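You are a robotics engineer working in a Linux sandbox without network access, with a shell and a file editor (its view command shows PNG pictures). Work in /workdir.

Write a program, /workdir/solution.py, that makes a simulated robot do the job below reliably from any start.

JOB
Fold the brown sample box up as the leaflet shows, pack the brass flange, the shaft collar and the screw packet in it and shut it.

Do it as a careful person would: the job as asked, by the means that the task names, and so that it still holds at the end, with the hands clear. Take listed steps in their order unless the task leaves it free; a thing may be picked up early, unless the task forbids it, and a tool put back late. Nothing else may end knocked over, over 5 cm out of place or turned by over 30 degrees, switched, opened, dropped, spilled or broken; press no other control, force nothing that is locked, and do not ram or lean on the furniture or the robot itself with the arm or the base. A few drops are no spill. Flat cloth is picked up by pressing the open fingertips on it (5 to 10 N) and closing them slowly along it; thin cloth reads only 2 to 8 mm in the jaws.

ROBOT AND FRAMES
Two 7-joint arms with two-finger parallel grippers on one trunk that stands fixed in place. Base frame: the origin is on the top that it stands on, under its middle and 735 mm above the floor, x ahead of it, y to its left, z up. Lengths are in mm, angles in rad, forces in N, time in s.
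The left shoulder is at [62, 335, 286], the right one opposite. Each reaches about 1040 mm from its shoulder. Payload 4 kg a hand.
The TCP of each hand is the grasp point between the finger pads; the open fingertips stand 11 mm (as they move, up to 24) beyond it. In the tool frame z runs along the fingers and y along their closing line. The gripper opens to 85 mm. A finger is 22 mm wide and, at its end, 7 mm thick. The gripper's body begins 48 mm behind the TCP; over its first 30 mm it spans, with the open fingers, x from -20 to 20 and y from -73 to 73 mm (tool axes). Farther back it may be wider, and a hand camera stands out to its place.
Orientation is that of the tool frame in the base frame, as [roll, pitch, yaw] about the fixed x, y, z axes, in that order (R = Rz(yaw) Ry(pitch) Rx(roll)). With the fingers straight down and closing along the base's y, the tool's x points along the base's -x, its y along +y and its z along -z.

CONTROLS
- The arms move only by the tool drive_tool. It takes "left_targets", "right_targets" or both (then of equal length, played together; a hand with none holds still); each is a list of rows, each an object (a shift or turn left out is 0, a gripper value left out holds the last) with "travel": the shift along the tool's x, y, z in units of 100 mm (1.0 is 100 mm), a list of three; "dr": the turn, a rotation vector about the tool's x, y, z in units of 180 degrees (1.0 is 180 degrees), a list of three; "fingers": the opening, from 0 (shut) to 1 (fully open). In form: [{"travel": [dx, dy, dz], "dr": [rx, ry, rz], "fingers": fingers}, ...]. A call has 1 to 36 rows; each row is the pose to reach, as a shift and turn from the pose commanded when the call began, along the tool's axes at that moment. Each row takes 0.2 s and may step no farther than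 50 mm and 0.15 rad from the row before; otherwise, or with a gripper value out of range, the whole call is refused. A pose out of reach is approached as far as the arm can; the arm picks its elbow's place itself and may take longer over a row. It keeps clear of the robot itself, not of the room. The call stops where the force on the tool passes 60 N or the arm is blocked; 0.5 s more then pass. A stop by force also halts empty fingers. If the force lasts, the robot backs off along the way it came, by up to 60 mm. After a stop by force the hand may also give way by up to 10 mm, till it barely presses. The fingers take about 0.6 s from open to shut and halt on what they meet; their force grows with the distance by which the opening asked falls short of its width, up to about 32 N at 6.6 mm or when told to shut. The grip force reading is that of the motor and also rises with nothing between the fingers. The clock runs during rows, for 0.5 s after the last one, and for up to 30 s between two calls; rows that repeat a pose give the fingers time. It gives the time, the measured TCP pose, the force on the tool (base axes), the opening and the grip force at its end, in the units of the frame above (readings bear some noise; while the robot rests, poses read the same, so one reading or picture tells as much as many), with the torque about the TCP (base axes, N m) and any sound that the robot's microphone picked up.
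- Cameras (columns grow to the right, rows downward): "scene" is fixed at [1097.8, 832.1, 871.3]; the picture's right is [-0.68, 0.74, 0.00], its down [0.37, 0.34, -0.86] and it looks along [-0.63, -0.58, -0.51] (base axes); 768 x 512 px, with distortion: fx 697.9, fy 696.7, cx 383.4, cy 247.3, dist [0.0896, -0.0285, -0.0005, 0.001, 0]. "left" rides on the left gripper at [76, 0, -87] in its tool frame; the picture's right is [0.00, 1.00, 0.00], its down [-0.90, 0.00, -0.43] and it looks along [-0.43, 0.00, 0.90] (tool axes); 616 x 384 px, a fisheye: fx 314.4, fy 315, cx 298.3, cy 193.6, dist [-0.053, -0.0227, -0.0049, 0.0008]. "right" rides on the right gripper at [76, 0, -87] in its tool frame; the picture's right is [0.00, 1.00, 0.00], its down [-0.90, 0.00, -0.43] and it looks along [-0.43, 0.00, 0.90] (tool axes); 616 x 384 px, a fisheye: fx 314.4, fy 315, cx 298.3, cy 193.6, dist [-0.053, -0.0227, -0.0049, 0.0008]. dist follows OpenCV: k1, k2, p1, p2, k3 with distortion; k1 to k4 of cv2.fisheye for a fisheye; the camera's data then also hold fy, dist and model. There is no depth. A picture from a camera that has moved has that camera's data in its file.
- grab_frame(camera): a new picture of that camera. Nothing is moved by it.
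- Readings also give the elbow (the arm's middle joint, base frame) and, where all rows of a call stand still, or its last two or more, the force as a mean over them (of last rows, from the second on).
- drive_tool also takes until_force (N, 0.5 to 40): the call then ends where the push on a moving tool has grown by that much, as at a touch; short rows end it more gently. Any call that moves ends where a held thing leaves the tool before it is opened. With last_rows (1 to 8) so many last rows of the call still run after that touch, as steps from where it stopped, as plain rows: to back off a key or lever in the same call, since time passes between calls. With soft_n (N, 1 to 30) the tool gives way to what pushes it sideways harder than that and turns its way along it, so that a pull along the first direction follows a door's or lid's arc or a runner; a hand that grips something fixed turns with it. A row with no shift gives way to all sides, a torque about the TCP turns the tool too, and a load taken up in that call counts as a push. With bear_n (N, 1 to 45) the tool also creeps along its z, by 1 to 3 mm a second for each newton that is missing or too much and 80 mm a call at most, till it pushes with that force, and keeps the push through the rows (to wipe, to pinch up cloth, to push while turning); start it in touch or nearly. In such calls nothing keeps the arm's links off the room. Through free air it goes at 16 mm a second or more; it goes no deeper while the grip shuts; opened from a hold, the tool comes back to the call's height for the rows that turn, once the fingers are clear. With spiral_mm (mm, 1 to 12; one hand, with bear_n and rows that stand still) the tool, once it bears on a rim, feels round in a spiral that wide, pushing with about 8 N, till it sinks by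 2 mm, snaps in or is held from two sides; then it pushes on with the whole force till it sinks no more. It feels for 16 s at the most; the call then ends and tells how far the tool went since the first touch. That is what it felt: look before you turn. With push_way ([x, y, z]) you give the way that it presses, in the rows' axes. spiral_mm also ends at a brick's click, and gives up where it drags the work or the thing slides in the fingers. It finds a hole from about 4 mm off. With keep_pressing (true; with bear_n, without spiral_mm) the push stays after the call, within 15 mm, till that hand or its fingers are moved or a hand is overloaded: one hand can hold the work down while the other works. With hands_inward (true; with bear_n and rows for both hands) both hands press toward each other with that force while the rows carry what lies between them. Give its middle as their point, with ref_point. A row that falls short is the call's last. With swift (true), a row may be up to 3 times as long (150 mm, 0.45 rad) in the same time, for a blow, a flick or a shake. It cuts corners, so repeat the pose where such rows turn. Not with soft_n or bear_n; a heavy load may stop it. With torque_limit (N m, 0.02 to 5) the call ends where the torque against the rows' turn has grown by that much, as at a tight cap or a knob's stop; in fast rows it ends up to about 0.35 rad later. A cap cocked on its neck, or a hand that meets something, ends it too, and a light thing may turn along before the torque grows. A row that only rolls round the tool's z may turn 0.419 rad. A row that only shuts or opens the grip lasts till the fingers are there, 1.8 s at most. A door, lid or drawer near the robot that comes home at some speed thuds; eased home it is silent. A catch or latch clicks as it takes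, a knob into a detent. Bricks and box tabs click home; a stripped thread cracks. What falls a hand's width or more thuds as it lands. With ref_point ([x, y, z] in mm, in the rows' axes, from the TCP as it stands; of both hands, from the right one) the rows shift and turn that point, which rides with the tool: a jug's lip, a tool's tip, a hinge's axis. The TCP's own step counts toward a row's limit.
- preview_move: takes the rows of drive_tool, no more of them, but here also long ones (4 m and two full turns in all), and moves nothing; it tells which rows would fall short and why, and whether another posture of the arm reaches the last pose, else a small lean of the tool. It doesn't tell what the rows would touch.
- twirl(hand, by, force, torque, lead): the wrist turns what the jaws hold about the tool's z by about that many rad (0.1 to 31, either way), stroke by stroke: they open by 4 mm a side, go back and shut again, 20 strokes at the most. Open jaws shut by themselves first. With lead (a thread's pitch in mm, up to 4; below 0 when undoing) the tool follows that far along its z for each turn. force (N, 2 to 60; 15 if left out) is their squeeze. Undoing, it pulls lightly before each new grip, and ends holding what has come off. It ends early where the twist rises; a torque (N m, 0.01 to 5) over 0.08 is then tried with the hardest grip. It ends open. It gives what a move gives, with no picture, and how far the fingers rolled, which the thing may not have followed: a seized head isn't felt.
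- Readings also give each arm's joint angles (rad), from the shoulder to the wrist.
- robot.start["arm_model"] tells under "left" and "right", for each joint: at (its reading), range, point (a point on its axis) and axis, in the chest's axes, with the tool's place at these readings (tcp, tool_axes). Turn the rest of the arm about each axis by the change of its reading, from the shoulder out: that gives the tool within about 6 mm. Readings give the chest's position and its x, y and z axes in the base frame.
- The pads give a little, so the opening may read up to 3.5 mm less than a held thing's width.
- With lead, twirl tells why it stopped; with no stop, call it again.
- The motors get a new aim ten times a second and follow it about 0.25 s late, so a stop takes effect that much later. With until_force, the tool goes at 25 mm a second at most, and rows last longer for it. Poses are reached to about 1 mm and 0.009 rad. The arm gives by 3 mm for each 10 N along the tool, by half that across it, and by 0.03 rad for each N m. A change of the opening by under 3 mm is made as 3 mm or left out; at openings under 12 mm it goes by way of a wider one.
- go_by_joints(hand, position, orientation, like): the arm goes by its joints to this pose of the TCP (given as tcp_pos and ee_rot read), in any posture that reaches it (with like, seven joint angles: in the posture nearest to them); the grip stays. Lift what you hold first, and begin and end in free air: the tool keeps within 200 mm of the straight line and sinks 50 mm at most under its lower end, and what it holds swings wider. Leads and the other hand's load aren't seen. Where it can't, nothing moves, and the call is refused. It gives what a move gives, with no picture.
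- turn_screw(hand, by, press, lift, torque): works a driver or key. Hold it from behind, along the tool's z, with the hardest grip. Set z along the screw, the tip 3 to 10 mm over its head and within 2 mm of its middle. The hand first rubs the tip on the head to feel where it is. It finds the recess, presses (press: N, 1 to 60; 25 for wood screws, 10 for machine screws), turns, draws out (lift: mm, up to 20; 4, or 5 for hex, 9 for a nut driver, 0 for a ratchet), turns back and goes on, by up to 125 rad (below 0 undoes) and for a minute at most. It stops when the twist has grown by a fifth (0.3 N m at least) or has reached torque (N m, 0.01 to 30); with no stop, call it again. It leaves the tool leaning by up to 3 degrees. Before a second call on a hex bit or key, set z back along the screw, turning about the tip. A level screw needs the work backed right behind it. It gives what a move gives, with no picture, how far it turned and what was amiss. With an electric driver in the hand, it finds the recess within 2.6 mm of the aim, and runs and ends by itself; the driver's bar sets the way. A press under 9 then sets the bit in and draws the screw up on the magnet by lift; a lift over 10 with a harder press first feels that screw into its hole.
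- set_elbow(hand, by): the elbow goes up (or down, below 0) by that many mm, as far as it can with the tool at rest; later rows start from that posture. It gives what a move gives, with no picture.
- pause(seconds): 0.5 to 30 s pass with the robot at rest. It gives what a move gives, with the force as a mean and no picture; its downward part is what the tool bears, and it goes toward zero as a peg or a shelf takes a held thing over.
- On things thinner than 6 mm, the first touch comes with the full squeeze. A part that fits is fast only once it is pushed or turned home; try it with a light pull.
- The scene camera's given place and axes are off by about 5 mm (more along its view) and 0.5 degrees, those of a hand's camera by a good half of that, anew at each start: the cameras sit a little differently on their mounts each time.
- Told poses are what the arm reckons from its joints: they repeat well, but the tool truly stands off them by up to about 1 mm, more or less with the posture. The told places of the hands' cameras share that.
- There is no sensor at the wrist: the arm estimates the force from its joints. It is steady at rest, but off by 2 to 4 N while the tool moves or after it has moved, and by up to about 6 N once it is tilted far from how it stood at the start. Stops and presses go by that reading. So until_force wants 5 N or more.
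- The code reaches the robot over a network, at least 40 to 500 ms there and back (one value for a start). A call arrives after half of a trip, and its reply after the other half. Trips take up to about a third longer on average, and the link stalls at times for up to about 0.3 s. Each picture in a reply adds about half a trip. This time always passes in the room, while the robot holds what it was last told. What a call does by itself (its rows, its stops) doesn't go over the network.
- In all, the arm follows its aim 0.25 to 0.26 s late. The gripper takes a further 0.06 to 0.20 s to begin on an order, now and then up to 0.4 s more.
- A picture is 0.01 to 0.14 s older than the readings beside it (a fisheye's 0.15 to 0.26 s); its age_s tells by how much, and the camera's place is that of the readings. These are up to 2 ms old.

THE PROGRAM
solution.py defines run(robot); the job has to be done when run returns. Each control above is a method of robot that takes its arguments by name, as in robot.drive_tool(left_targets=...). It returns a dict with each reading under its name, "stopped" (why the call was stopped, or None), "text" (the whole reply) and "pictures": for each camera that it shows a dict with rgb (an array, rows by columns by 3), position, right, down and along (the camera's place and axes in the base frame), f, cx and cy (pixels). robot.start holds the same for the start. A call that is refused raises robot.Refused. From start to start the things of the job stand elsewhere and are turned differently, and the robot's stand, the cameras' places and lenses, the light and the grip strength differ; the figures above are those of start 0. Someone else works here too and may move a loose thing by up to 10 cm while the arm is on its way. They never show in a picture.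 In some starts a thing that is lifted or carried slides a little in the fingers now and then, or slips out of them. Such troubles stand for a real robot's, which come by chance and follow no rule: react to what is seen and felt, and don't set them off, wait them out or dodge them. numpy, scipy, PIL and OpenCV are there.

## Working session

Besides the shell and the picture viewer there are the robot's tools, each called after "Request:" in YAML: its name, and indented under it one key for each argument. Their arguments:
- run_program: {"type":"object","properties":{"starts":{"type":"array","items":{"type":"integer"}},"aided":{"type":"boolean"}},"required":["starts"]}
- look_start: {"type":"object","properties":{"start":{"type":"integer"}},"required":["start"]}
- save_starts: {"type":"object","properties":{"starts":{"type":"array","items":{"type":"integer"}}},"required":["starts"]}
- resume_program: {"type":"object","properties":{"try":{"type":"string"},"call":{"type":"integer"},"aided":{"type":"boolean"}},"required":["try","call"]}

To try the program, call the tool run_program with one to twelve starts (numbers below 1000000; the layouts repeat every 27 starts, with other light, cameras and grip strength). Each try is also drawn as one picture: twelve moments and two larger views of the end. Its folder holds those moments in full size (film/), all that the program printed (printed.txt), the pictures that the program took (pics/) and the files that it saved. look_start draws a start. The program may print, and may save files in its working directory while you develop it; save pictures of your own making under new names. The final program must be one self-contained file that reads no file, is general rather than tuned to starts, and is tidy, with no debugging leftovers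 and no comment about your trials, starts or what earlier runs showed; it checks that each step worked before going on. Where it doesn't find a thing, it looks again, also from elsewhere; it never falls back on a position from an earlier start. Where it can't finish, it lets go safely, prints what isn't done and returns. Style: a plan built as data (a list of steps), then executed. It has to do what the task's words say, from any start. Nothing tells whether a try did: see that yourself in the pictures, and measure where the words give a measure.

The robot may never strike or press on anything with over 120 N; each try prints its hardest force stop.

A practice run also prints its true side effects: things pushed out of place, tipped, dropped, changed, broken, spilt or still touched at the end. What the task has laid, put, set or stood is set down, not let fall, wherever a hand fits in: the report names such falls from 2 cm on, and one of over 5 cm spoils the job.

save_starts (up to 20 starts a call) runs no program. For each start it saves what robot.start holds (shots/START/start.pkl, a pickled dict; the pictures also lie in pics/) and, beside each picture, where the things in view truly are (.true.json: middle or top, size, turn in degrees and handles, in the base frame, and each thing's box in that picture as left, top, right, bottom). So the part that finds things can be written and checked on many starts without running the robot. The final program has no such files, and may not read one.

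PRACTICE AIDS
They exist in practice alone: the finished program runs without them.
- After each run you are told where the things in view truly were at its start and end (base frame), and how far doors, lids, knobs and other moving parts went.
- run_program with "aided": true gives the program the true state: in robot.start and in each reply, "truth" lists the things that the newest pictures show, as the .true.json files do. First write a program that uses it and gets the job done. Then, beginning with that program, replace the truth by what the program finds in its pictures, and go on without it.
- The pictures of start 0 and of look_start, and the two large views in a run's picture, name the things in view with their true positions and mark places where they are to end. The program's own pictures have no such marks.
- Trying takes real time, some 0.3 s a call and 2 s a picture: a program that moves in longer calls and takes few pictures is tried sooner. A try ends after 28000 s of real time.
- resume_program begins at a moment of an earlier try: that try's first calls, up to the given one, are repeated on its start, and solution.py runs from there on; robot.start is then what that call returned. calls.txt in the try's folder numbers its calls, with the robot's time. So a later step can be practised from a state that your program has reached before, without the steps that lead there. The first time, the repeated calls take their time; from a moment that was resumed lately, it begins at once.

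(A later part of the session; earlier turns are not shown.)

```bash
cd /workdir; cat src/f_room.py src/g_plan.py
```

```text
# ---------------------------------------------------------------------------------- the room

CELL = 5
FREE_AIR = 80.0  # fingertips this high bear on nothing, so the hand is where it was told to be
REARMOST, FARTHEST = -230.0, 500.0  # the hands stay between these, as a wall may stand beyond either
TALLEST = 275.0  # no thing on the table is taller


def disc(diameter):
    return cv2.getStructuringElement(cv2.MORPH_ELLIPSE, (diameter // CELL | 1,) * 2)


def distance_to(mask):
    """Distance from each cell to the masked ones, below 0 within them."""
    if not mask.any():
        return np.full(mask.shape, 999.0)
    return (ndimage.distance_transform_edt(mask == 0) - ndimage.distance_transform_edt(mask)) * CELL


class Room:
    """The table, the robot's fixed parts and whatever stands tall, as maps of distances."""

    def __init__(self):
        self.cells = at_height(table_cells(CELL), 0)
        self.heights = np.arange(0, 500, CELL, dtype="f4")
        self.table = self.tall = np.full(self.cells.shape[:2], 999.0)
        ahead = (self.cells[..., :1] + 0 * self.heights).astype("f4")
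        self.field = np.minimum(FARTHEST - ahead, ahead - REARMOST)
        for *centre, radius in ROBOT:
            level = (norm(self.cells[..., :2] - centre[:2])[..., None]**2).astype("f4")
            np.minimum(self.field, np.sqrt(level + (self.heights - centre[2])**2) - radius, out=self.field)

    def learn(self, views, blank):
        """Map the table round the flat blank. What hides much of it from every side stands tall."""
        def filled(corners):
            return cv2.fillConvexPoly(np.zeros_like(seen), corners.round().astype("i4"), 1)

        seen = np.max([cv2.morphologyEx(is_table(view.colours(self.cells)).astype("u1"), cv2.MORPH_OPEN, disc(25))
                       for view in views], 0)
        bare = seen | cv2.morphologyEx(self.mask(box_points({}), [blank]), cv2.MORPH_CLOSE, disc(130))
        labels = ndimage.label(bare)[0]
        top = np.argwhere(seen & (labels == self.read(labels, placed([(0, 0, 0)], blank))))[:, ::-1].astype("f4")
        self.table = -distance_to(filled(cv2.convexHull(top)))
        hidden = filled(cv2.boxPoints(cv2.minAreaRect(top))) & (bare == 0) & (self.field[..., 0] > 25)
        self.tall = distance_to(hidden & (distance_to(cv2.morphologyEx(hidden, cv2.MORPH_OPEN, disc(90))) < 20))
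        beside, above = self.tall[..., None].astype("f4"), self.heights - TALLEST
        self.field = np.minimum(self.field, np.maximum(beside, above))
        self.tall = np.minimum(self.tall, FARTHEST - self.cells[..., 0])

    def index(self, points, shape):
        corner = self.cells[0, 0]
        return tuple(np.clip(((points[..., k] - corner[k]) / CELL + 0.5).astype(int), 0, size - 1)
                     for k, size in enumerate(shape))

    def read(self, chart, points):
        return chart[self.index(points, chart.shape)]

    def mask(self, points, places):
        """The cells that these box-frame points cover at any of the places."""
        mask = np.zeros(self.cells.shape[:2], "u1")
        mask[self.index(placed(points, places), mask.shape)] = 1
        return mask

    def margin(self, hand, poses, places):
        """For each place: the least leeway of the hand at these poses, in reach and in the room."""
        frames = thinned(np.array([np.r_[wrist_of(p), 150 * p.R[:, 0], 150 * p.R[:, 2]] for p in poses]), 24)
        balls = thinned(np.vstack([hand_balls(pose) for pose in poses]), 14)
        wrists, turns = placed(frames[:, :3], places), places * (0, 0, 1)
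        margin = reach_margin(hand, wrists, placed(frames[:, 3:6] / 150, turns),
                              placed(frames[:, 6:] / 150, turns)).min(1)
        for some in (balls[first::4] for first in range(4)):
            live = margin > -20
            gaps = self.read(self.field, placed(some[:, :3], places[live])) - some[:, 3]
            margin[live] = np.minimum(margin[live], gaps.min(1))
        along = forearm_of(hand, wrists[live])[0]
        gaps = [self.read(self.field, wrists[live] - along * back).min(1) - LINK for back in (80, 160, 240)]
        margin[live] = np.min([margin[live], *gaps], 0)
        return margin


def thinned(rows, spacing):
    return rows[np.unique((rows / spacing).round(), axis=0, return_index=True)[1]]


# ------------------------------------------------------------------------------------ moving

REACH, ROOM, EDGE, THINGS, ARM = range(5)  # the kinds of leeway
AT_EASE = {hand: upright(hand, 35 * SIDE[hand], OVERHEAD, 35 * SIDE[hand]) for hand in HANDS}


class Arms:
    """Moves the hands and keeps track of what they were last told."""

    def __init__(self, robot, room):
        self.robot, self.room, self.reply = robot, room, robot.start
        self.told = {hand: self.measured(hand) for hand in HANDS}
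        self.dice, self.clicks = np.random.default_rng(0), 0
        self.things = np.array([(0, 0, -999.0, 0)])  # balls over the box and the items
        self.load = {hand: np.zeros((0, 4)) for hand in HANDS}  # balls over what it holds, tool frame

    def measured(self, hand):
        axes = Rotation.from_euler("xyz", self.reply[hand + "_ee_rot"]).as_matrix()
        gap = float(np.clip(self.reply[hand + "_opening"], 0, 85))
        return Pose(np.array(self.reply[hand + "_tcp_pos"], float), axes, gap)

    def call(self, control, **arguments):
        try:
            self.reply = getattr(self.robot, control)(**arguments)
        except self.robot.Refused as refusal:
            raise Trouble(f"{control} was refused: {refusal}")
        self.clicks += "".join(re.findall("heard.*", self.reply["text"])).count("click")

    def move(self, hand, poses, step=46.0, **options):
        """Straight lines through the poses, in rows of at most step mm."""
        rows, last = [], self.told[hand]
        for pose in poses:
            spin = Rotation.from_matrix(last.R.T @ pose.R).as_rotvec(degrees=True)
            count = int(np.ceil(max(norm(pose.p - last.p) / step, norm(spin) / 8.5, 1) - 1e-6))
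            for part in np.arange(1, count + 1) / count:
                rows.append(Pose(last.p + (pose.p - last.p) * part, last.R @ turn(spin * part), pose.gap))
            last = pose
        if rows:
            self.move(hand, rows[self.drive(hand, rows[:36], options):], step, **options)

    def drive(self, hand, rows, options):
        """One call; gives the number of rows done. Card that slides out of the fingers is no fault."""
        start = self.told[hand]
        targets = [{"travel": (start.R.T @ (row.p - start.p) / 100).tolist(),
                    "dr": (Rotation.from_matrix(start.R.T @ row.R).as_rotvec() / np.pi).tolist(),
                    "fingers": float(np.clip(row.gap / 85, 0, 1))} for row in rows]
        self.call("drive_tool", **{hand + "_targets": targets}, **options)
        reached, stopped = self.measured(hand)._replace(gap=rows[-1].gap), self.reply["stopped"]
        drifted = tip_of(reached)[2] > FREE_AIR and norm(reached.p - rows[-1].p) > 1
        astray = stopped or drifted or "bear_n" in options or "short by" in self.reply["text"]
        self.told[hand] = reached if astray else rows[-1]
        if stopped and "left the tool" in stopped and not len(self.load[hand]):
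            return int(re.search(r"row (\d+)", stopped)[1]) - 1
        if stopped and "until_force" not in options:
            raise Trouble(f"the {hand} hand was stopped: {stopped}")
        return len(rows)

    def grip(self, hand, gap):
        self.move(hand, [self.told[hand]._replace(gap=gap)])
        return self.reply[hand + "_opening"]

    def press(self, hand, force):
        """Bear straight down and keep that push until this hand is moved."""
        pose = self.told[hand]
        self.move(hand, [pose] * 6, bear_n=force, keep_pressing=True, push_way=(pose.R.T @ -UP).tolist())

    def set_down(self, hand, depth):
        """Lower the load by depth, or until it touches, and let go of it."""
        self.move(hand, [raised(self.told[hand], -depth)], step=4, until_force=12)
        self.load[hand] = np.zeros((0, 4))
        self.move(hand, [self.told[hand]._replace(gap=min(self.measured(hand).gap + 9, 85))] * 3)

    def wait(self, seconds):
        self.call("pause", seconds=seconds)

    def picture(self, camera):
        return self.robot.grab_frame(camera=camera)["pictures"][camera]

    def balls(self, hand, pose=None):
        pose = pose or self.told[hand]
        load = self.load[hand]
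        return np.r_[arm_balls(hand, pose), np.c_[pose.p + load[:, :3] @ pose.R.T, load[:, 3]]]

    def leeway(self, hand, poses, loaded=False):
        """Least distances along the poses, one for each kind of leeway; only a load minds the table's edge."""
        balls = np.vstack([self.balls(hand, pose) for pose in poses])
        frames = np.array([(wrist_of(pose), pose.R[:, 0], pose.R[:, 2]) for pose in poses])
        low = balls[balls[:, 2] <= max(balls[:, 2].min(), self.things[:, 2].max() + 60)]
        off_base = balls[norm(balls[:, :2] - SHOULDER[hand][:2]) > 130 * (balls[:, 3] == LINK)]
        edge = self.room.read(self.room.table, np.array([tip_of(pose) for pose in poses])).min() - 15
        return np.array([reach_margin(hand, *frames.swapaxes(0, 1)).min(),
                         (self.room.read(self.room.field, off_base) - off_base[:, 3]).min(),
                         edge if loaded or len(self.load[hand]) else 999,
                         ball_gap(low, self.things), ball_gap(balls, self.balls(OTHER[hand]))])

    def route(self, hand, start, goals, edge=8):
        """Poses to one of the goals that are as clear of everything as the ends are, or None.

        Where the straight way is barred, trees of paths grow from both ends until they meet.
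        """
        needed = np.min([self.leeway(hand, [start]), self.leeway(hand, goals), (6, 12, edge, 10, 20)], 0) - 2
        if self.leeway(hand, goals)[ARM] < -5:
            return None

        def clear(poses):
            return (self.leeway(hand, poses) >= needed).all()

        def grow(tree, target, most=None):
            offsets = (np.array([numbers for numbers, _ in tree]) - posture(hand, target)) * (1, 1, 1, 2, 4, 4)
            path = tree[np.argmin(norm(offsets))][1]
            for pose in takewhile(lambda pose: clear([pose]), glide(hand, path[-1], target)[:most]):
                path = path + [pose]
                tree.append((posture(hand, pose), path))
            return path

        def straightened(path):
            cuts = ((k, glide(hand, path[0], path[k])) for k in range(len(path) - 1, 0, -1))
            k, poses = next((k, poses) for k, poses in cuts if k == 1 or clear(poses))
            return poses + (straightened(path[k:]) if k < len(path) - 1 else [])

        def plain(way):
            return next(filter(clear, (way(hand, start, goal) for goal in goals[:20])), None)

        if plain(glide):
            return plain(glide)
        ahead, back = ([(posture(hand, pose), [pose]) for pose in roots] for roots in ([start], goals))
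        for count, numbers in enumerate(self.postures(hand, start, goals[0])):
            first, second = (ahead, back) if count % 2 else (back, ahead)
            there = grow(first, posed(hand, numbers, goals[0].gap), 3)
            met = grow(second, there[-1])
            if met[-1] is there[-1]:
                path = there + met[-2::-1]
                return straightened(path if first is ahead else path[::-1])
        return plain(over_the_top)

    def postures(self, hand, start, goal):
        """Random postures to steer by. A load stays low for as long as there is hope."""
        lowest = min(start.p[2], goal.p[2])
        numbers = self.dice.uniform((-250, -650, lowest, -150, -35, -35),
                                    (500, 650, OVERHEAD + 20, 150, 35, 35), (1000, 6))
        if len(self.load[hand]):
            numbers[:200, 4:] = posture(hand, goal)[4:]
            numbers[:700, 2] = lowest + np.repeat((0, 12, 30), (200, 300, 200))
        return numbers

    def travel(self, hand, goal):
        """Through free air to goal. The other hand steps aside if it is in the way."""
        self.make_room(hand, [goal], 0)
        direct = glide(hand, self.told[hand], goal)
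        if self.leeway(hand, direct)[ARM] < -60:
            self.make_room(hand, direct, 20)
        route = self.route(hand, self.told[hand], [goal])
        if not route:
            self.retire()
            route = self.route(hand, self.told[hand], [goal], edge=-200)
        if not route:
            raise Trouble(f"no free way for the {hand} hand")
        self.move(hand, route)
        self.raise_elbow(hand)

    def make_room(self, hand, poses, gap):
        """Take the other hand aside if it is nearer than gap to these poses of this one."""
        other, busy = OTHER[hand], np.vstack([self.balls(hand, pose) for pose in poses])
        now = self.told[other]
        if ball_gap(busy, self.balls(other)) >= gap:
            return
        rests = [upright(other, bearing * SIDE[other], z, np.clip(roll_of(other, now), -90, 90), radius)
                 for bearing, z, radius in product(range(-40, 61, 20), (150, OVERHEAD), (290, 380))]
        rests = [rest._replace(gap=now.gap) for rest in rests if self.leeway(other, [rest]).min() > 10]
        gaps = np.array([ball_gap(busy, self.balls(other, rest)) for rest in rests])
        rests = [rest for rest, apart in zip(rests, gaps) if apart >= min(gap + 60, gaps.max())]
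        route = rests and self.route(other, now, sorted(rests, key=lambda rest: norm(rest.p - now.p)))
        self.move(other, route or [])

    def retire(self):
        """Take the empty hands high up to their own sides; whichever is free to go goes first."""
        for hand in HANDS * 2:
            if not len(self.load[hand]) and norm(self.told[hand].p - AT_EASE[hand].p) > 20:
                self.move(hand, self.route(hand, self.told[hand], [AT_EASE[hand]]) or [])

    def raise_elbow(self, hand):
        wrist = wrist_of(self.told[hand])
        if norm(wrist - FOREARM * forearm_of(hand, wrist)[0] - self.reply[hand + "_elbow"]) > 50:
            self.call("set_elbow", hand=hand, by=300)

    def unfold(self, hand):
        """From the start posture to the one that all strokes assume: elbow up and leaning forward."""
        pose = self.told[hand]
        self.move(hand, [raised(pose, max(0, OVERHEAD - pose.p[2]))])
        self.travel(hand, upright(hand, bearing_of(hand, pose), OVERHEAD, roll_of(hand, pose)))
        self.travel(hand, AT_EASE[hand])
        joints = self.reply[hand + "_joint angles"]
        if joints[1] < 0 or abs(joints[2]) > 0.3:
            self.call("go_by_joints", hand=hand, position=self.reply[hand + "_tcp_pos"],
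                      orientation=self.reply[hand + "_ee_rot"], like=[-0.6, 0.1, 0, 1.7, 0, 1.3, -0.6])
            self.told[hand] = self.measured(hand)


# ------------------------------------------------------------------- where the box should lie

LATTICE = grid(np.arange(80, 321, 20), np.arange(-180, 181, 20), np.arange(-180, 180, 10))
PLACES = LATTICE.reshape(-1, 3)
PINCH_COST = 500.0  # taking hold of the box counts as much as sliding it this far
Slide = namedtuple("Slide", "hand grip places")  # no grip: the flat blank is dragged


def apart(a, b):
    """How far two places differ, about in mm at the box's rim."""
    return np.hypot(norm((a - b)[..., :2]), 2.5 * wrap((a - b)[..., 2]))


def nearest_place(place):
    return int(np.argmin(apart(PLACES, place)))


def shortfall(margin):
    """The cost of a margin: none when it is ample, steep when it is nearly or quite used up."""
    return 5 * np.maximum(16 - margin, 0)**2 + 3000 * (margin < 0)


def pinches(angles):
    """Box-frame poses that take an upright side wall between the fingers."""
    return [tip(76 * s, 0, 26, aim(camera)) for side, s in (("right side", 1), ("left side", -1))
            if angles.get(side) for camera in (90, -90)]


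def way_margins(room, ways, places):
    """For each way, each hand as the working one and each place: the least leeway of both arms."""
    known, margins = {}, np.zeros((len(ways), 2, len(places)))

    def margin_of(hand, poses):
        key = hand, np.array([np.r_[pose.p, pose.R[:, 0]] for pose in poses]).tobytes()
        if key not in known:
            known[key] = room.margin(hand, poses, places)
        return known[key]

    def arm_line(hand, poses, where):
        wrists = placed(thinned(np.array([wrist_of(pose) for pose in poses]), 70), where)[..., :2]
        return np.concatenate([SHOULDER[hand][:2] + (wrists - SHOULDER[hand][:2]) * part
                               for part in (0.55, 0.7, 0.85)], 1), wrists

    for (i, way), (j, worker) in product(enumerate(ways), enumerate(HANDS)):
        roles = (worker, poses_of(way, "work")), (OTHER[worker], poses_of(way, "hold"))
        borne = [tip_of(stroke.poses[-1]) for stroke in way if stroke.press or stroke.dwell]
        margin = np.min([margin_of(*role) for role in roles]
                        + [room.read(room.table, placed(borne, places)).min(1) - 8], 0)
        live = margin > -20
        (line_a, wrists_a), (line_b, wrists_b) = (arm_line(*role, places[live]) for role in roles)
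        for a, b in (line_a, line_b), (line_a, wrists_b), (wrists_a, line_b):
            margin[live] = np.minimum(margin[live], norm(a[:, :, None] - b[:, None]).min((1, 2)) - 100)
        margins[i, j] = margin
    return margins


def box_margin(room, angles, places):
    """How well the box lies at each place: on the table, and clear of all that stands there."""
    points = thinned(box_points(angles), 15)
    standing = placed(np.r_[points[points[:, 2] > 8], [(0, 0, 30)]], places)
    weight = placed([(0, 0, 0), (0, 50, 0)], places)
    return np.min([room.read(room.field, standing).min(1), room.read(room.table, weight).min(1) - 45,
                   room.read(room.tall, placed(points, places)).min(1)], 0)


class Planner:
    """Finds the places for all folds that need the least sliding, working back from the last fold."""

    def __init__(self, room, folds, place):
        self.room, self.costs, self.grips, self.onward = room, {}, {}, {}
        later = self.work_back(folds, range(2, len(folds)), np.zeros(len(PLACES)))
        orders = folds, [folds[1], folds[0], *folds[2:]]  # either side wall may come first
        best = min(orders, key=lambda order: self.work_back(order, (0, 1), later)[nearest_place(place)])
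        self.work_back(best, (0, 1), later)

    def work_back(self, folds, steps, cost):
        self.folds, self.before = folds, [{}]
        for fold in folds:
            self.before.append({**self.before[-1], **fold.angles})
        for k in reversed(steps):
            key = k, folds[k].name
            if key not in self.costs:
                margin = self.fold_margins(k, PLACES).max((0, 1))
                self.costs[key] = shortfall(margin) * np.where(margin < 0, 100, 1)
            cost = self.spread(k, cost + self.costs[key])
        return cost

    def fold_margins(self, k, places):
        stages = [part_way(*self.before[k:k + 2], part) for part in (0.3, 1)]
        lying = np.min([box_margin(self.room, angles, places) for angles in stages], 0)
        margins = np.tile(lying, (len(self.folds[k].ways), 2, 1))
        live = lying > -20
        margins[..., live] = np.minimum(way_margins(self.room, self.folds[k].ways, places[live]), lying[live])
        return margins

    def spread(self, k, cost):
        """The cost of each place, if the box may first be slid from there to a cheaper one."""
        count, angles = len(PLACES), self.before[k]
        grips = self.grips[k] = list(product(HANDS, pinches(angles))) or [(None, None)]
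        under_robot = self.room.read(self.room.field, placed(thinned(box_points(angles), 25), PLACES)).min(1)
        toll = 1 + shortfall(box_margin(self.room, angles, PLACES) + 6) / 100 + (under_robot < 0)
        nodes, goal = np.arange(count).reshape(LATTICE.shape[:3]), count * (len(grips) + 1)
        edges = [(np.full(count, goal), np.arange(count), cost + 1)]
        for layer, (hand, grip) in enumerate(grips, 1):
            margin = self.room.margin(hand, [grip._replace(gap=30)], PLACES) if grip else np.full(count, 99)
            free = np.flatnonzero(margin > 2)
            edges.append((free, free + layer * count, PINCH_COST / 2 + shortfall(margin[free]) / 4))
            for step in [step for step in product((-1, 0, 1), repeat=3) if step > (0, 0, 0)]:
                other = np.roll(nodes, step, (0, 1, 2)).ravel()[free]
                length = apart(PLACES[free], PLACES[other])
                ok = (margin[other] > 2) & (length < 40) & bool(grip or not step[2])
                price = length * np.maximum(toll[free], toll[other]) * (1 if grip else 5)
                edges.append((free[ok] + layer * count, other[ok] + layer * count, price[ok]))
        a, b, price = (np.concatenate(part) for part in zip(*edges))
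        graph = sparse.csr_matrix((price, (a, b)), (goal + 1,) * 2)
        total, self.onward[k] = dijkstra(graph, directed=False, indices=goal, return_predecessors=True)
        return total[:count]

    def slides(self, k, place):
        """The slides that take the box from place to where fold k is best made."""
        node, slides, last_layer = nearest_place(place), [], 0
        while self.onward[k][node] >= 0:
            layer, spot = divmod(node, len(PLACES))
            if layer and not last_layer:
                slides.append(Slide(*self.grips[k][layer - 1], []))
            if layer:
                slides[-1].places.append(PLACES[spot])
            node, last_layer = self.onward[k][node], layer
        return slides

    def nudge(self, k, place):
        """A slide to the nearest of the places that were weighed."""
        goal = PLACES[nearest_place(place)]
        return Slide(*max(self.grips[k], key=lambda option: option[1] is None or self.room.margin(
            option[0], [option[1]], np.array([place, goal])).min()), [goal])

    def swept(self, steps, place):
        """Distance of each table cell from all that box and fingers cover in these folds, and the last place."""
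        mask = self.room.mask(box_points(self.before[steps.start], 12), [place])
        for k in steps:
            places = [place] + [spot for slide in self.slides(k, place) for spot in slide.places]
            place = places[-1]
            tips = np.array([tip_of(pose) for way in self.folds[k].ways for pose in poses_of(way, "work")])
            mask |= self.room.mask(box_points(self.before[k], 12), places)
            mask |= self.room.mask(tips[tips[:, 2] < 30], [place])
        return distance_to(cv2.morphologyEx(mask, cv2.MORPH_CLOSE, disc(130))), place
```

```bash
cd /workdir; cat src/h_job.py src/i_run.py
```

```text
# --------------------------------------------------------------------------------- the items

# In an item's frame the fingers close along y and the wrist leans toward x.
# widths: across y, and across x if that differs; low: how far down the fingertips may go;
# slot: its place in the box frame
Item = namedtuple("Item", "widths radius low slot most_lean")
ITEMS = {
    "brass flange": Item((28,), 22, 9, (-41, 17, 0), 30),
    "shaft collar": Item((40,), 20, 6, (42, 17, 180), 30),
    "screw packet": Item((55, 36), 30, 6, (0, -24, 90), 20),
}
Grasp = namedtuple("Grasp", "hand pose width lean")
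LIFT, OVER_WALL, HOVER = 15, 49, 80


def grasps(item, most_lean, sides):
    """Ways to take an item, in its frame and with the fingers open; the most upright come first."""
    for lean, (side, width), hand, camera in product(range(0, most_lean + 1, 10), enumerate(item.widths[:sides]),
                                                     HANDS, (0, 180)):
        corner = (7 * cos(camera) * min(1, lean / 20), 0)
        pose = tip(0, 0, item.low + 4 * sin(lean), aim(camera, 0, lean), corner, width)
        yield Grasp(hand, carried(pose, (0, 0, 90 * side))._replace(gap=width + 26), width, lean)


def item_balls(name, place, z=9):
    rim_points = heading(np.arange(0, 360, 45.0)) * (ITEMS[name].radius - 9)
    return np.c_[placed(rim_points + UP * z, place), np.full(8, 9.0)]


def within(inner, outer):
    """A place that is given in the frame of another place, in the base frame."""
    return np.r_[placed([(*inner[:2], 0)], outer)[0, :2], inner[2] + outer[2]]


# ----------------------------------------------------------------------------------- the job

class Job:
    def __init__(self, robot):
        self.room = Room()
        self.arms = Arms(robot, self.room)
        self.mounts = {camera: np.zeros(6) for camera in HANDS}
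        self.tints, self.overviews, self.planner = {}, [], None
        self.place, self.angles = None, {}
        self.bending = {}, {}  # angles before and after a fold whose outcome has not been seen yet
        self.items, self.packed = {}, {}  # places in the base frame; places in the box frame
        self.in_hand = None  # the item being moved, until it is seen where it should be

    # looking

    def view(self, camera):
        in_the_way = np.vstack([ROBOT] + [self.arms.balls(hand) for hand in HANDS])
        return View(camera, self.arms.picture(camera), self.mounts, self.tints, in_the_way)

    def note_things(self, but=None):
        points = placed(box_points(self.angles, 12), self.place)
        self.items.update({name: within(slot, self.place) for name, slot in self.packed.items()})
        balls = [item_balls(name, place) for name, place in self.items.items() if name != but]
        self.arms.things = np.vstack([np.c_[points, np.full(len(points), 2.0)], *balls])

    def look_at(self, hand, spot, bearing):
        """A view of a spot on the table, from as near to that bearing as the hand can go."""
        options = [carried(Pose(np.array([back, 0, z]), aim(0), 85.0), (*spot[:2], bearing + turned))
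                   for turned, back, z in sorted(product(range(-180, 180, 20), (30, 80, 140), (165, 210, OVERHEAD)),
                                                 key=lambda o: abs(o[0]) + o[1] / 2 + o[2] / 2)]
        pose = next((pose for pose in options if self.arms.leeway(hand, [pose])[:ARM].min() > 12), None)
        if pose:
            self.arms.travel(hand, pose)
        return self.view(hand)

    def look_round(self, attempt):
        return [self.look_at(hand, within((0, 30, 0), self.place), SIDE[hand] * (80, 20, 130)[attempt % 3])
                for hand in HANDS]

    def locate(self, views):
        """Find the box anew, if need be from other sides; gives how far off it was."""
        fit = fit_fold(views, self.place, self.angles, *self.bending)
        for attempt in range(4):
            if sound(fit):
                moved, self.place, self.angles = apart(fit.place, self.place), fit.place, fit.angles
                self.bending = {}, {}
                self.note_things()
                return moved
            views = self.look_round(attempt)
            place = search_box(views, fit.angles, self.place, 120, 40)
            fit = fit_fold(views, place, self.angles, *self.bending)
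        raise Trouble("the box is not to be seen")

    def confirm(self, hand):
        edges = find_edges(self.view(hand), self.place, self.angles, 4)
        if len(edges.missed) > 10 + 0.3 * len(edges.panel):
            raise Trouble("the box has been moved")

    def find(self, name, views=()):
        """Find an item near where it was, else by looking there from other sides, else anywhere."""
        for attempt in range(4):
            if name in self.items:
                cells = grid(*[np.arange(c - 150, c + 150, 2) for c in self.items[name][:2]])
                if attempt or not views:
                    hand = "left" if self.items[name][1] > 0 else "right"
                    views = [self.look_at(hand, self.items[name], SIDE[hand] * (0, 60, -60, 120)[attempt])]
            if attempt == 3 or name not in self.items:
                views, cells = views if attempt == 0 and views else self.overview(attempt), table_cells(2)
            found = find_item(name, views, cells)
            if found is not None:
                self.items[name] = found
                self.note_things()
                return found
        raise Trouble(f"the {name} is not to be seen")

    def overview(self, attempt):
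        """Views from high up: first over the middle, then from beside and ahead of each arm."""
        views = []
        for bearing, roll in (-30, 30), (95, 0), (35, 35):
            for hand in HANDS:
                self.arms.travel(hand, upright(hand, SIDE[hand] * bearing, OVERHEAD, SIDE[hand] * (roll - 25 * attempt)))
                views.append(self.view(hand))
        return views

    # getting ready

    def unfold_arms(self):
        for hand in sorted(HANDS, key=lambda hand: SIDE[hand] * self.arms.told[hand].p[1]):
            self.arms.unfold(hand)

    def survey(self):
        for attempt in range(3):
            self.overviews = self.overview(attempt)
            views = self.overviews[:2]
            place = fit_box(views, search_box(views, {}, (180, 0, 0), 300, 180), {}).place
            edges = [find_edges(view, place, {}, 10) for view in views]
            if sum(len(e.panel) - 2 * len(e.missed) for e in edges) > 60:
                self.place = place
                self.room.learn(self.overviews, self.place)
                for name in ITEMS:
                    self.find(name, self.overviews)
                return
        raise Trouble("the blank is not to be seen")

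    def calibrate(self):
        """Learn from the flat blank how the hands' cameras sit on their mounts."""
        views = self.look_round(1) + self.look_round(0)
        self.place = fit_box(views[-2:], search_box(views[-2:], {}, self.place, 120, 40), {}).place
        views += [view for view in self.overviews if apart(fit_box([view], self.place, {}).place, self.place) < 12]
        fit = fit_box(views, self.place, {}, (10, 5, 3, 3), HANDS)
        if not sound(fit):
            for mount in self.mounts.values():
                mount[:] = 0
            raise Trouble("the views of the blank disagree")
        self.place = fit.place
        self.note_things()

    def lay_out(self):
        self.planner = Planner(self.room, FOLDS, self.place)

    # moving the box

    def bring(self, k):
        """Slide the box to where fold k can be made; gives the best way and the working hand."""
        for attempt in range(10):
            self.clear_table(k)
            margins = self.planner.fold_margins(k, self.place[None])[..., 0]
            slides = self.planner.slides(k, self.place)
            flat = not self.planner.before[k]
            if margins.max() > (8 if flat else 3) - attempt and (attempt or flat or not slides):
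                ways = self.planner.folds[k].ways
                i, j = np.unravel_index(np.argmax(margins.clip(None, 14)), margins.shape)
                return ways[i], HANDS[j]
            for slide in slides or [self.planner.nudge(k, self.place)]:
                (self.slide if slide.grip else self.drag)(slide)
        raise Trouble("the box cannot be brought within reach")

    def slide(self, slide):
        """Pinch a side wall and slide the box along these places."""
        arms, hand, grip = self.arms, slide.hand, slide.grip
        above = raised(grip, HOVER)._replace(gap=36.0)
        arms.travel(hand, carried(above, self.place))
        if self.locate([self.view(hand)]) > 8:
            raise Trouble("the box has been moved")
        path = [carried(grip, place) for place in slide.places]
        arms.make_room(hand, path, 130)
        arms.travel(hand, carried(above, self.place))
        arms.move(hand, [carried(raised(above, z - HOVER), self.place) for z in (30, 15, 0)])
        if arms.grip(hand, 0) > 9:
            raise Trouble("the fingers caught more than the side wall")
        arms.move(hand, path + path[-1:], step=30)
        self.place = slide.places[-1]
        arms.grip(hand, 26)
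        arms.move(hand, [raised(arms.told[hand], HOVER)])
        self.note_things()
        self.locate(self.look_round(0))

    def drag(self, slide):
        """Draw the flat blank a stretch toward its goal with a fingertip, which slips about as far."""
        way = slide.places[-1][:2] - self.place[:2]
        stroke = np.r_[way * min(1.7, 110 / norm(way)), 0]
        spots = placed(at_height(grid(np.arange(-50, 51, 10), np.arange(-110, 211, 20)), 0).reshape(-1, 3), self.place)
        lever = spots - placed([(0, 35, 0)], self.place)
        cost = (np.abs(np.cross(lever, stroke)[:, 2]) - 0.15 * lever @ stroke) / norm(stroke)
        starts = np.repeat(spots - stroke / 5, 12, 0) + np.outer(np.tile(np.arange(0, 360, 30), len(spots)), UP)
        options = []
        for hand, lean, camera in product(HANDS, (0, 20), (0, 180)):
            pose = tip(0, 0, CARD + 5 + 11 * sin(lean), aim(camera, 0, lean))
            margin = np.min([self.room.margin(hand, [pose, raised(pose, HOVER)], starts + stroke * part)
                             for part in (0, 0.5, 1)], 0)
            margin[self.room.read(self.room.table, at_height(starts + stroke, 0)) < 10] = -99
            total = np.repeat(cost, 12) + lean / 4 + shortfall(margin + 4)
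            options.append((total.min(), hand, carried(pose, starts[np.argmin(total)])))
        _, hand, pose = min(options, key=lambda option: option[0])
        self.arms.make_room(hand, [pose, pose._replace(p=pose.p + stroke)], 30)
        self.arms.travel(hand, raised(pose, HOVER))
        self.arms.move(hand, [raised(pose, 15), pose])
        self.arms.press(hand, 10)
        down = self.arms.told[hand]
        self.arms.move(hand, [down._replace(p=down.p + stroke)], step=12, bear_n=10,
                       push_way=(down.R.T @ -UP).tolist())
        self.arms.move(hand, [raised(self.arms.told[hand], HOVER)])
        views = self.look_round(0)
        self.place = search_box(views, {}, self.place + 0.6 * stroke, 80, 32)
        self.locate(views)

    # moving the items

    def pick_margins(self, name, grasp, places):
        self.note_things(but=name)
        margins, things = self.reach_of(grasp, places), self.arms.things[self.arms.things[:, 2] > 6]
        for i in np.flatnonzero(margins > 0):
            margins[i] = min(margins[i], ball_gap(hand_balls(carried(grasp.pose, places[i])), things) + 8)
        return margins

    def picks(self, name, most_lean, sides):
        """Grasps that reach the item where it lies, each with the item's yaw that suits it best."""
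        item, (x, y, yaw) = ITEMS[name], self.items[name]
        places = np.array([(x, y, yaw + a) for a in range(0, 360, 180 if len(item.widths) > 1 else 15)])
        for grasp in grasps(item, most_lean, sides):
            margins = self.pick_margins(name, grasp, places)
            if margins.max() > 5:
                yield grasp, places[np.argmax(margins)]

    def take(self, name, grasp, source):
        arms, hand, before = self.arms, grasp.hand, self.items[name]
        arms.travel(hand, carried(raised(grasp.pose, HOVER), source))
        found = self.find(name, [self.view(hand)])
        source = np.r_[found[:2], source[2] + wrap(2 * (found[2] - before[2])) / 2]
        if norm((found - before)[:2]) > 25 or self.pick_margins(name, grasp, source[None]) < 2:
            raise Trouble(f"the {name} has been moved")
        arms.travel(hand, carried(raised(grasp.pose, HOVER), source))
        self.in_hand = name
        arms.move(hand, [carried(raised(grasp.pose, z), source) for z in (30, 12, 4, 0)])
        if not -6 < arms.grip(hand, 0) - grasp.width < 4:
            raise Trouble(f"the {name} is not rightly in the fingers")
        pose, balls = arms.told[hand], item_balls(name, source)
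        arms.load[hand] = np.c_[(balls[:, :3] - pose.p) @ pose.R, balls[:, 3]]
        arms.move(hand, [raised(pose, LIFT)])

    def approach_tray(self, hand, down):
        """Bring the load next to a side or the back of the tray, just over the table."""
        arms = self.arms
        stops = [down._replace(p=down.p + heading(self.place[2] + a) * r + UP * (LIFT - CARD))
                 for a, r in product(range(-20, 201, 20), (80, 110, 140, 170))]
        for stop in sorted(stops, key=lambda stop: norm(stop.p - arms.told[hand].p) + 2 * norm(stop.p - down.p)):
            over = glide(hand, raised(stop, OVER_WALL - LIFT), raised(down, OVER_WALL - CARD))
            if arms.leeway(hand, [stop])[:ARM].min() > 10 and arms.leeway(hand, over)[:THINGS].min() > 0:
                arms.make_room(hand, [stop, *over], 20)
                return arms.travel(hand, stop)
        raise Trouble("there is no way to the tray")

    def lift_in(self, hand, down):
        """Lift the load only as much as the wall asks, and only once the box is seen to be there."""
        arms = self.arms
        up, over = raised(arms.told[hand], OVER_WALL - LIFT), raised(down, OVER_WALL - CARD)
        self.confirm(hand)
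        arms.move(hand, [up, up, *glide(hand, up, over)])
        self.confirm(hand)
        arms.move(hand, [raised(down, 20), raised(down, LIFT)])

    def transfer(self, name, grasp, source, target, floor):
        arms, hand = self.arms, grasp.hand
        down, from_tray = carried(raised(grasp.pose, floor), target)._replace(gap=0.0), self.in_tray(name)
        self.take(name, grasp, source)
        try:
            if not floor:
                arms.travel(hand, raised(down, LIFT))
            else:
                if not from_tray:
                    self.approach_tray(hand, down)
                self.lift_in(hand, down)
        finally:
            self.items[name] = np.r_[tip_of(arms.told[hand])[:2], target[2]]
        if arms.measured(hand).gap < grasp.width - 8:
            raise Trouble(f"the {name} has slipped out")
        arms.set_down(hand, LIFT + 0.5)
        arms.move(hand, [raised(arms.told[hand], HOVER)])
        arms.grip(hand, grasp.pose.gap)
        self.find(name, [self.view(hand)])
        self.in_hand = None

    def in_box(self, name):
        """An item's place in the box frame."""
        x, y, yaw = self.items[name]
        return np.r_[in_box_frame(np.array([x, y, 0]), self.place)[:2], yaw - self.place[2]]

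    def in_tray(self, name):
        return (np.abs(self.in_box(name)[:2]) < (65, 50)).all()

    def reach_of(self, grasp, places):
        return self.room.margin(grasp.hand, [grasp.pose, raised(grasp.pose, HOVER)], places)

    def effort(self, grasp, places):
        """Leaning, reaching across or back and having little leeway all count against a grasp."""
        return (3 * grasp.lean + 2 * np.maximum(0, -SIDE[grasp.hand] * places[:, 1])
                + 2 * np.maximum(0, 120 - places[:, 0]) + shortfall(self.reach_of(grasp, places) - 2))

    def carrying_leeway(self, way, grasp, source, target):
        ends = [carried(raised(grasp.pose, LIFT), end) for end in (source, target)]
        return self.arms.leeway(grasp.hand, way(grasp.hand, *ends), loaded=True)

    def park(self, name, swept, tray):
        """Move an item to a spot that the box will not cover and from which it can go into the tray."""
        item, slot = ITEMS[name], within(ITEMS[name].slot, tray)
        free = (swept > item.radius + 28) & (self.room.table > 45) & (self.room.field[..., 2] > 55)
        for other in set(self.items) - {name}:
            free &= norm(self.room.cells[..., :2] - self.items[other][:2]) > 90
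        cells = self.room.cells[::4, ::4][free[::4, ::4]]
        spots = (cells[:, None] + np.outer(np.arange(0, 360, 30), UP)).reshape(-1, 3)
        packing = list(grasps(item, item.most_lean, 1))
        efforts = np.array([self.effort(grasp, spots) + self.effort(grasp, slot[None]) for grasp in packing])
        later = (efforts.min(0) + norm(spots[:, :2] - tray[:2]) / 3
                 + shortfall((self.room.read(swept, spots) - item.radius) / 3))
        options = []
        for grasp, source in self.picks(name, 50, 2):
            cost = (self.effort(grasp, source[None]) + norm(spots[:, :2] - source[:2]) / 2
                    + self.effort(grasp, spots) + later)
            options += [(cost[i], grasp, source, i) for i in np.argsort(cost)[:180:3]]
        if not options:
            raise Trouble(f"the {name} is out of reach")

        def with_detours(option):
            cost, grasp, source, i = option
            barred = (self.carrying_leeway(way, grasp, source, spots[i])[:ARM].min() < 5
                      for way in (glide, over_the_top))
            onward = self.carrying_leeway(glide, packing[np.argmin(efforts[:, i])], spots[i], slot)
            return cost + 400 * sum(takewhile(bool, barred)) + 400 * (onward[:THINGS].min() < 0)

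        _, grasp, source, i = min(sorted(options, key=lambda option: option[0])[:300], key=with_detours)
        self.transfer(name, grasp, source, spots[i], 0)
        if norm((self.items[name] - spots[i])[:2]) > 12:
            raise Trouble(f"the {name} did not arrive")

    def clear_table(self, k):
        swept, tray = self.planner.swept(range(k, TRAY_FOLDS), self.place)
        for name in sorted(set(ITEMS) - set(self.packed), key=lambda name: -self.items[name][0]):
            if self.room.read(swept, at_height(self.items[name], 0)) < ITEMS[name].radius + 17:
                self.park(name, swept, tray)

    # the steps

    def fold(self, k):
        """Make fold k, unless it is seen to be made already."""
        fold = self.planner.folds[k]

        def lacking():
            return [name for name, least in fold.least.items() if self.angles.get(name, 0) < least]

        if lacking():
            way, worker = self.bring(k)
            hands = {"hold": OTHER[worker], "work": worker}
            self.hover(hands, way)
            if self.locate([self.view(hand) for hand in HANDS]) > 8:
                raise Trouble("the box has been moved")
            self.hover(hands, way)
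            self.perform(hands, way[:1])
            self.confirm(worker)
            self.bending = self.planner.before[k], fold.angles
            self.perform(hands, way[1:])
            self.locate([self.view(hand) for hand in HANDS])
        for name in lacking():
            raise Trouble(f"the {name} stands at {self.angles[name]:.0f} degrees only")

    def perform(self, hands, strokes):
        arms = self.arms
        arms.clicks = 0
        for stroke in strokes:
            if not (stroke.seeks_slots and arms.clicks >= 2):
                arms.move(hands[stroke.role], [carried(pose, self.place) for pose in stroke.poses], stroke.step)
            if stroke.press:
                arms.press(hands[stroke.role], stroke.press)
            if stroke.dwell:
                arms.wait(stroke.dwell)

    def hover(self, hands, way):
        goals = {hand: carried(poses_of(way, role)[0], self.place) for role, hand in hands.items()}
        for hand in [*goals] * 2:
            if norm(self.arms.told[hand].p - goals[hand].p) > 8 or norm(self.arms.told[hand].R[:, 0] - goals[hand].R[:, 0]) > 0.1:
                self.arms.travel(hand, goals[hand])
        if any(norm(self.arms.told[hand].p - goal.p) > 8 for hand, goal in goals.items()):
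            raise Trouble("the hands are in each other's way")

    def pack(self, name):
        """Take an item to its slot in the tray and see that it lies there."""
        def off_slot():
            return norm((self.in_box(name) - ITEMS[name].slot)[:2])

        if off_slot() > 12 and self.put_in(name):
            self.locate([self.view(hand) for hand in HANDS])
            if off_slot() > 12:
                raise Trouble(f"the {name} is not where it belongs")
        self.packed[name] = self.in_box(name)

    def put_in(self, name):
        """Move an item into its slot, by way of a handier spot where it lies awkwardly.

        Gives False for an item that lies elsewhere in the tray and cannot be taken hold of there.
        """
        item = ITEMS[name]
        if max(self.reach_of(grasp, within(item.slot, self.place)[None]) for grasp in grasps(item, 20, 1)) < 5:
            self.bring(TRAY_FOLDS - 1)
        target = within(item.slot, self.place)
        for least in (0, -999):
            options = [(self.effort(grasp, np.array([source, target])).sum(), grasp, source)
                       for grasp, source in self.picks(name, item.most_lean, 1)
                       if self.reach_of(grasp, target[None]) > 3
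                       and self.carrying_leeway(glide, grasp, source, target)[:THINGS].min() > least]
            if options:
                self.transfer(name, *min(options, key=lambda option: option[0])[1:], target, CARD)
                return True
            if self.in_tray(name):
                return False
            self.park(name, *self.planner.swept(range(TRAY_FOLDS, TRAY_FOLDS), self.place))
        raise Trouble(f"no hand can take the {name} to its place")

    def stand_back(self):
        for hand in HANDS:
            self.arms.travel(hand, AT_EASE[hand])

    def let_go(self):
        """Set down or release whatever is held, and lift both hands clear; the pressing one last."""
        arms = self.arms
        for hand in sorted(HANDS, key=lambda hand: arms.reply[hand + "_wrist_force"][2]):
            pose = arms.told[hand] = arms.measured(hand)
            if len(arms.load[hand]) and pose.gap > 20:
                arms.told[hand] = pose._replace(gap=0.0)
                arms.set_down(hand, tip_of(pose)[2] - 4)
            elif pose.gap > 2 and tip_of(pose)[2] < FREE_AIR:
                arms.grip(hand, min(85, pose.gap + 12))
            arms.load[hand] = np.zeros((0, 4))
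            arms.move(hand, [raised(arms.told[hand], max(0, 120 - tip_of(pose)[2]))], step=20)

    def recover(self):
        """Let go, and see where the box and the item last handled are now."""
        self.let_go()
        if self.planner:
            self.locate(self.look_round(0))
        if self.in_hand:
            self.find(self.in_hand)
            self.in_hand = None


TRIES = 8
PLAN = [
    ("unfold the arms", Job.unfold_arms),
    ("find the blank and the items", Job.survey),
    ("check the cameras", Job.calibrate),
    ("choose where to fold", Job.lay_out),
    *[(f"fold the {FOLDS[k].name}", Job.fold, k) for k in range(TRAY_FOLDS)],
    *[(f"pack the {name}", Job.pack, name) for name in ITEMS],
    *[(f"fold the {FOLDS[k].name}", Job.fold, k) for k in range(TRAY_FOLDS, len(FOLDS))],
    ("take the hands away", Job.stand_back),
]


def attempt_step(job, what, step, *arguments):
    for attempt in range(TRIES):
        try:
            if attempt:
                job.recover()
            step(job, *arguments)
            return True
        except Trouble as trouble:
            print(f"Trying to {what}: {trouble}.")
    return False


def run(robot):
    job = Job(robot)
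    for number, entry in enumerate(PLAN):
        if not attempt_step(job, *entry):
            attempt_step(job, "let go", Job.let_go)
            print("Not done:", "; ".join(entry[0] for entry in PLAN[number:]))
            return
    print("The box is folded, packed and shut.")
```

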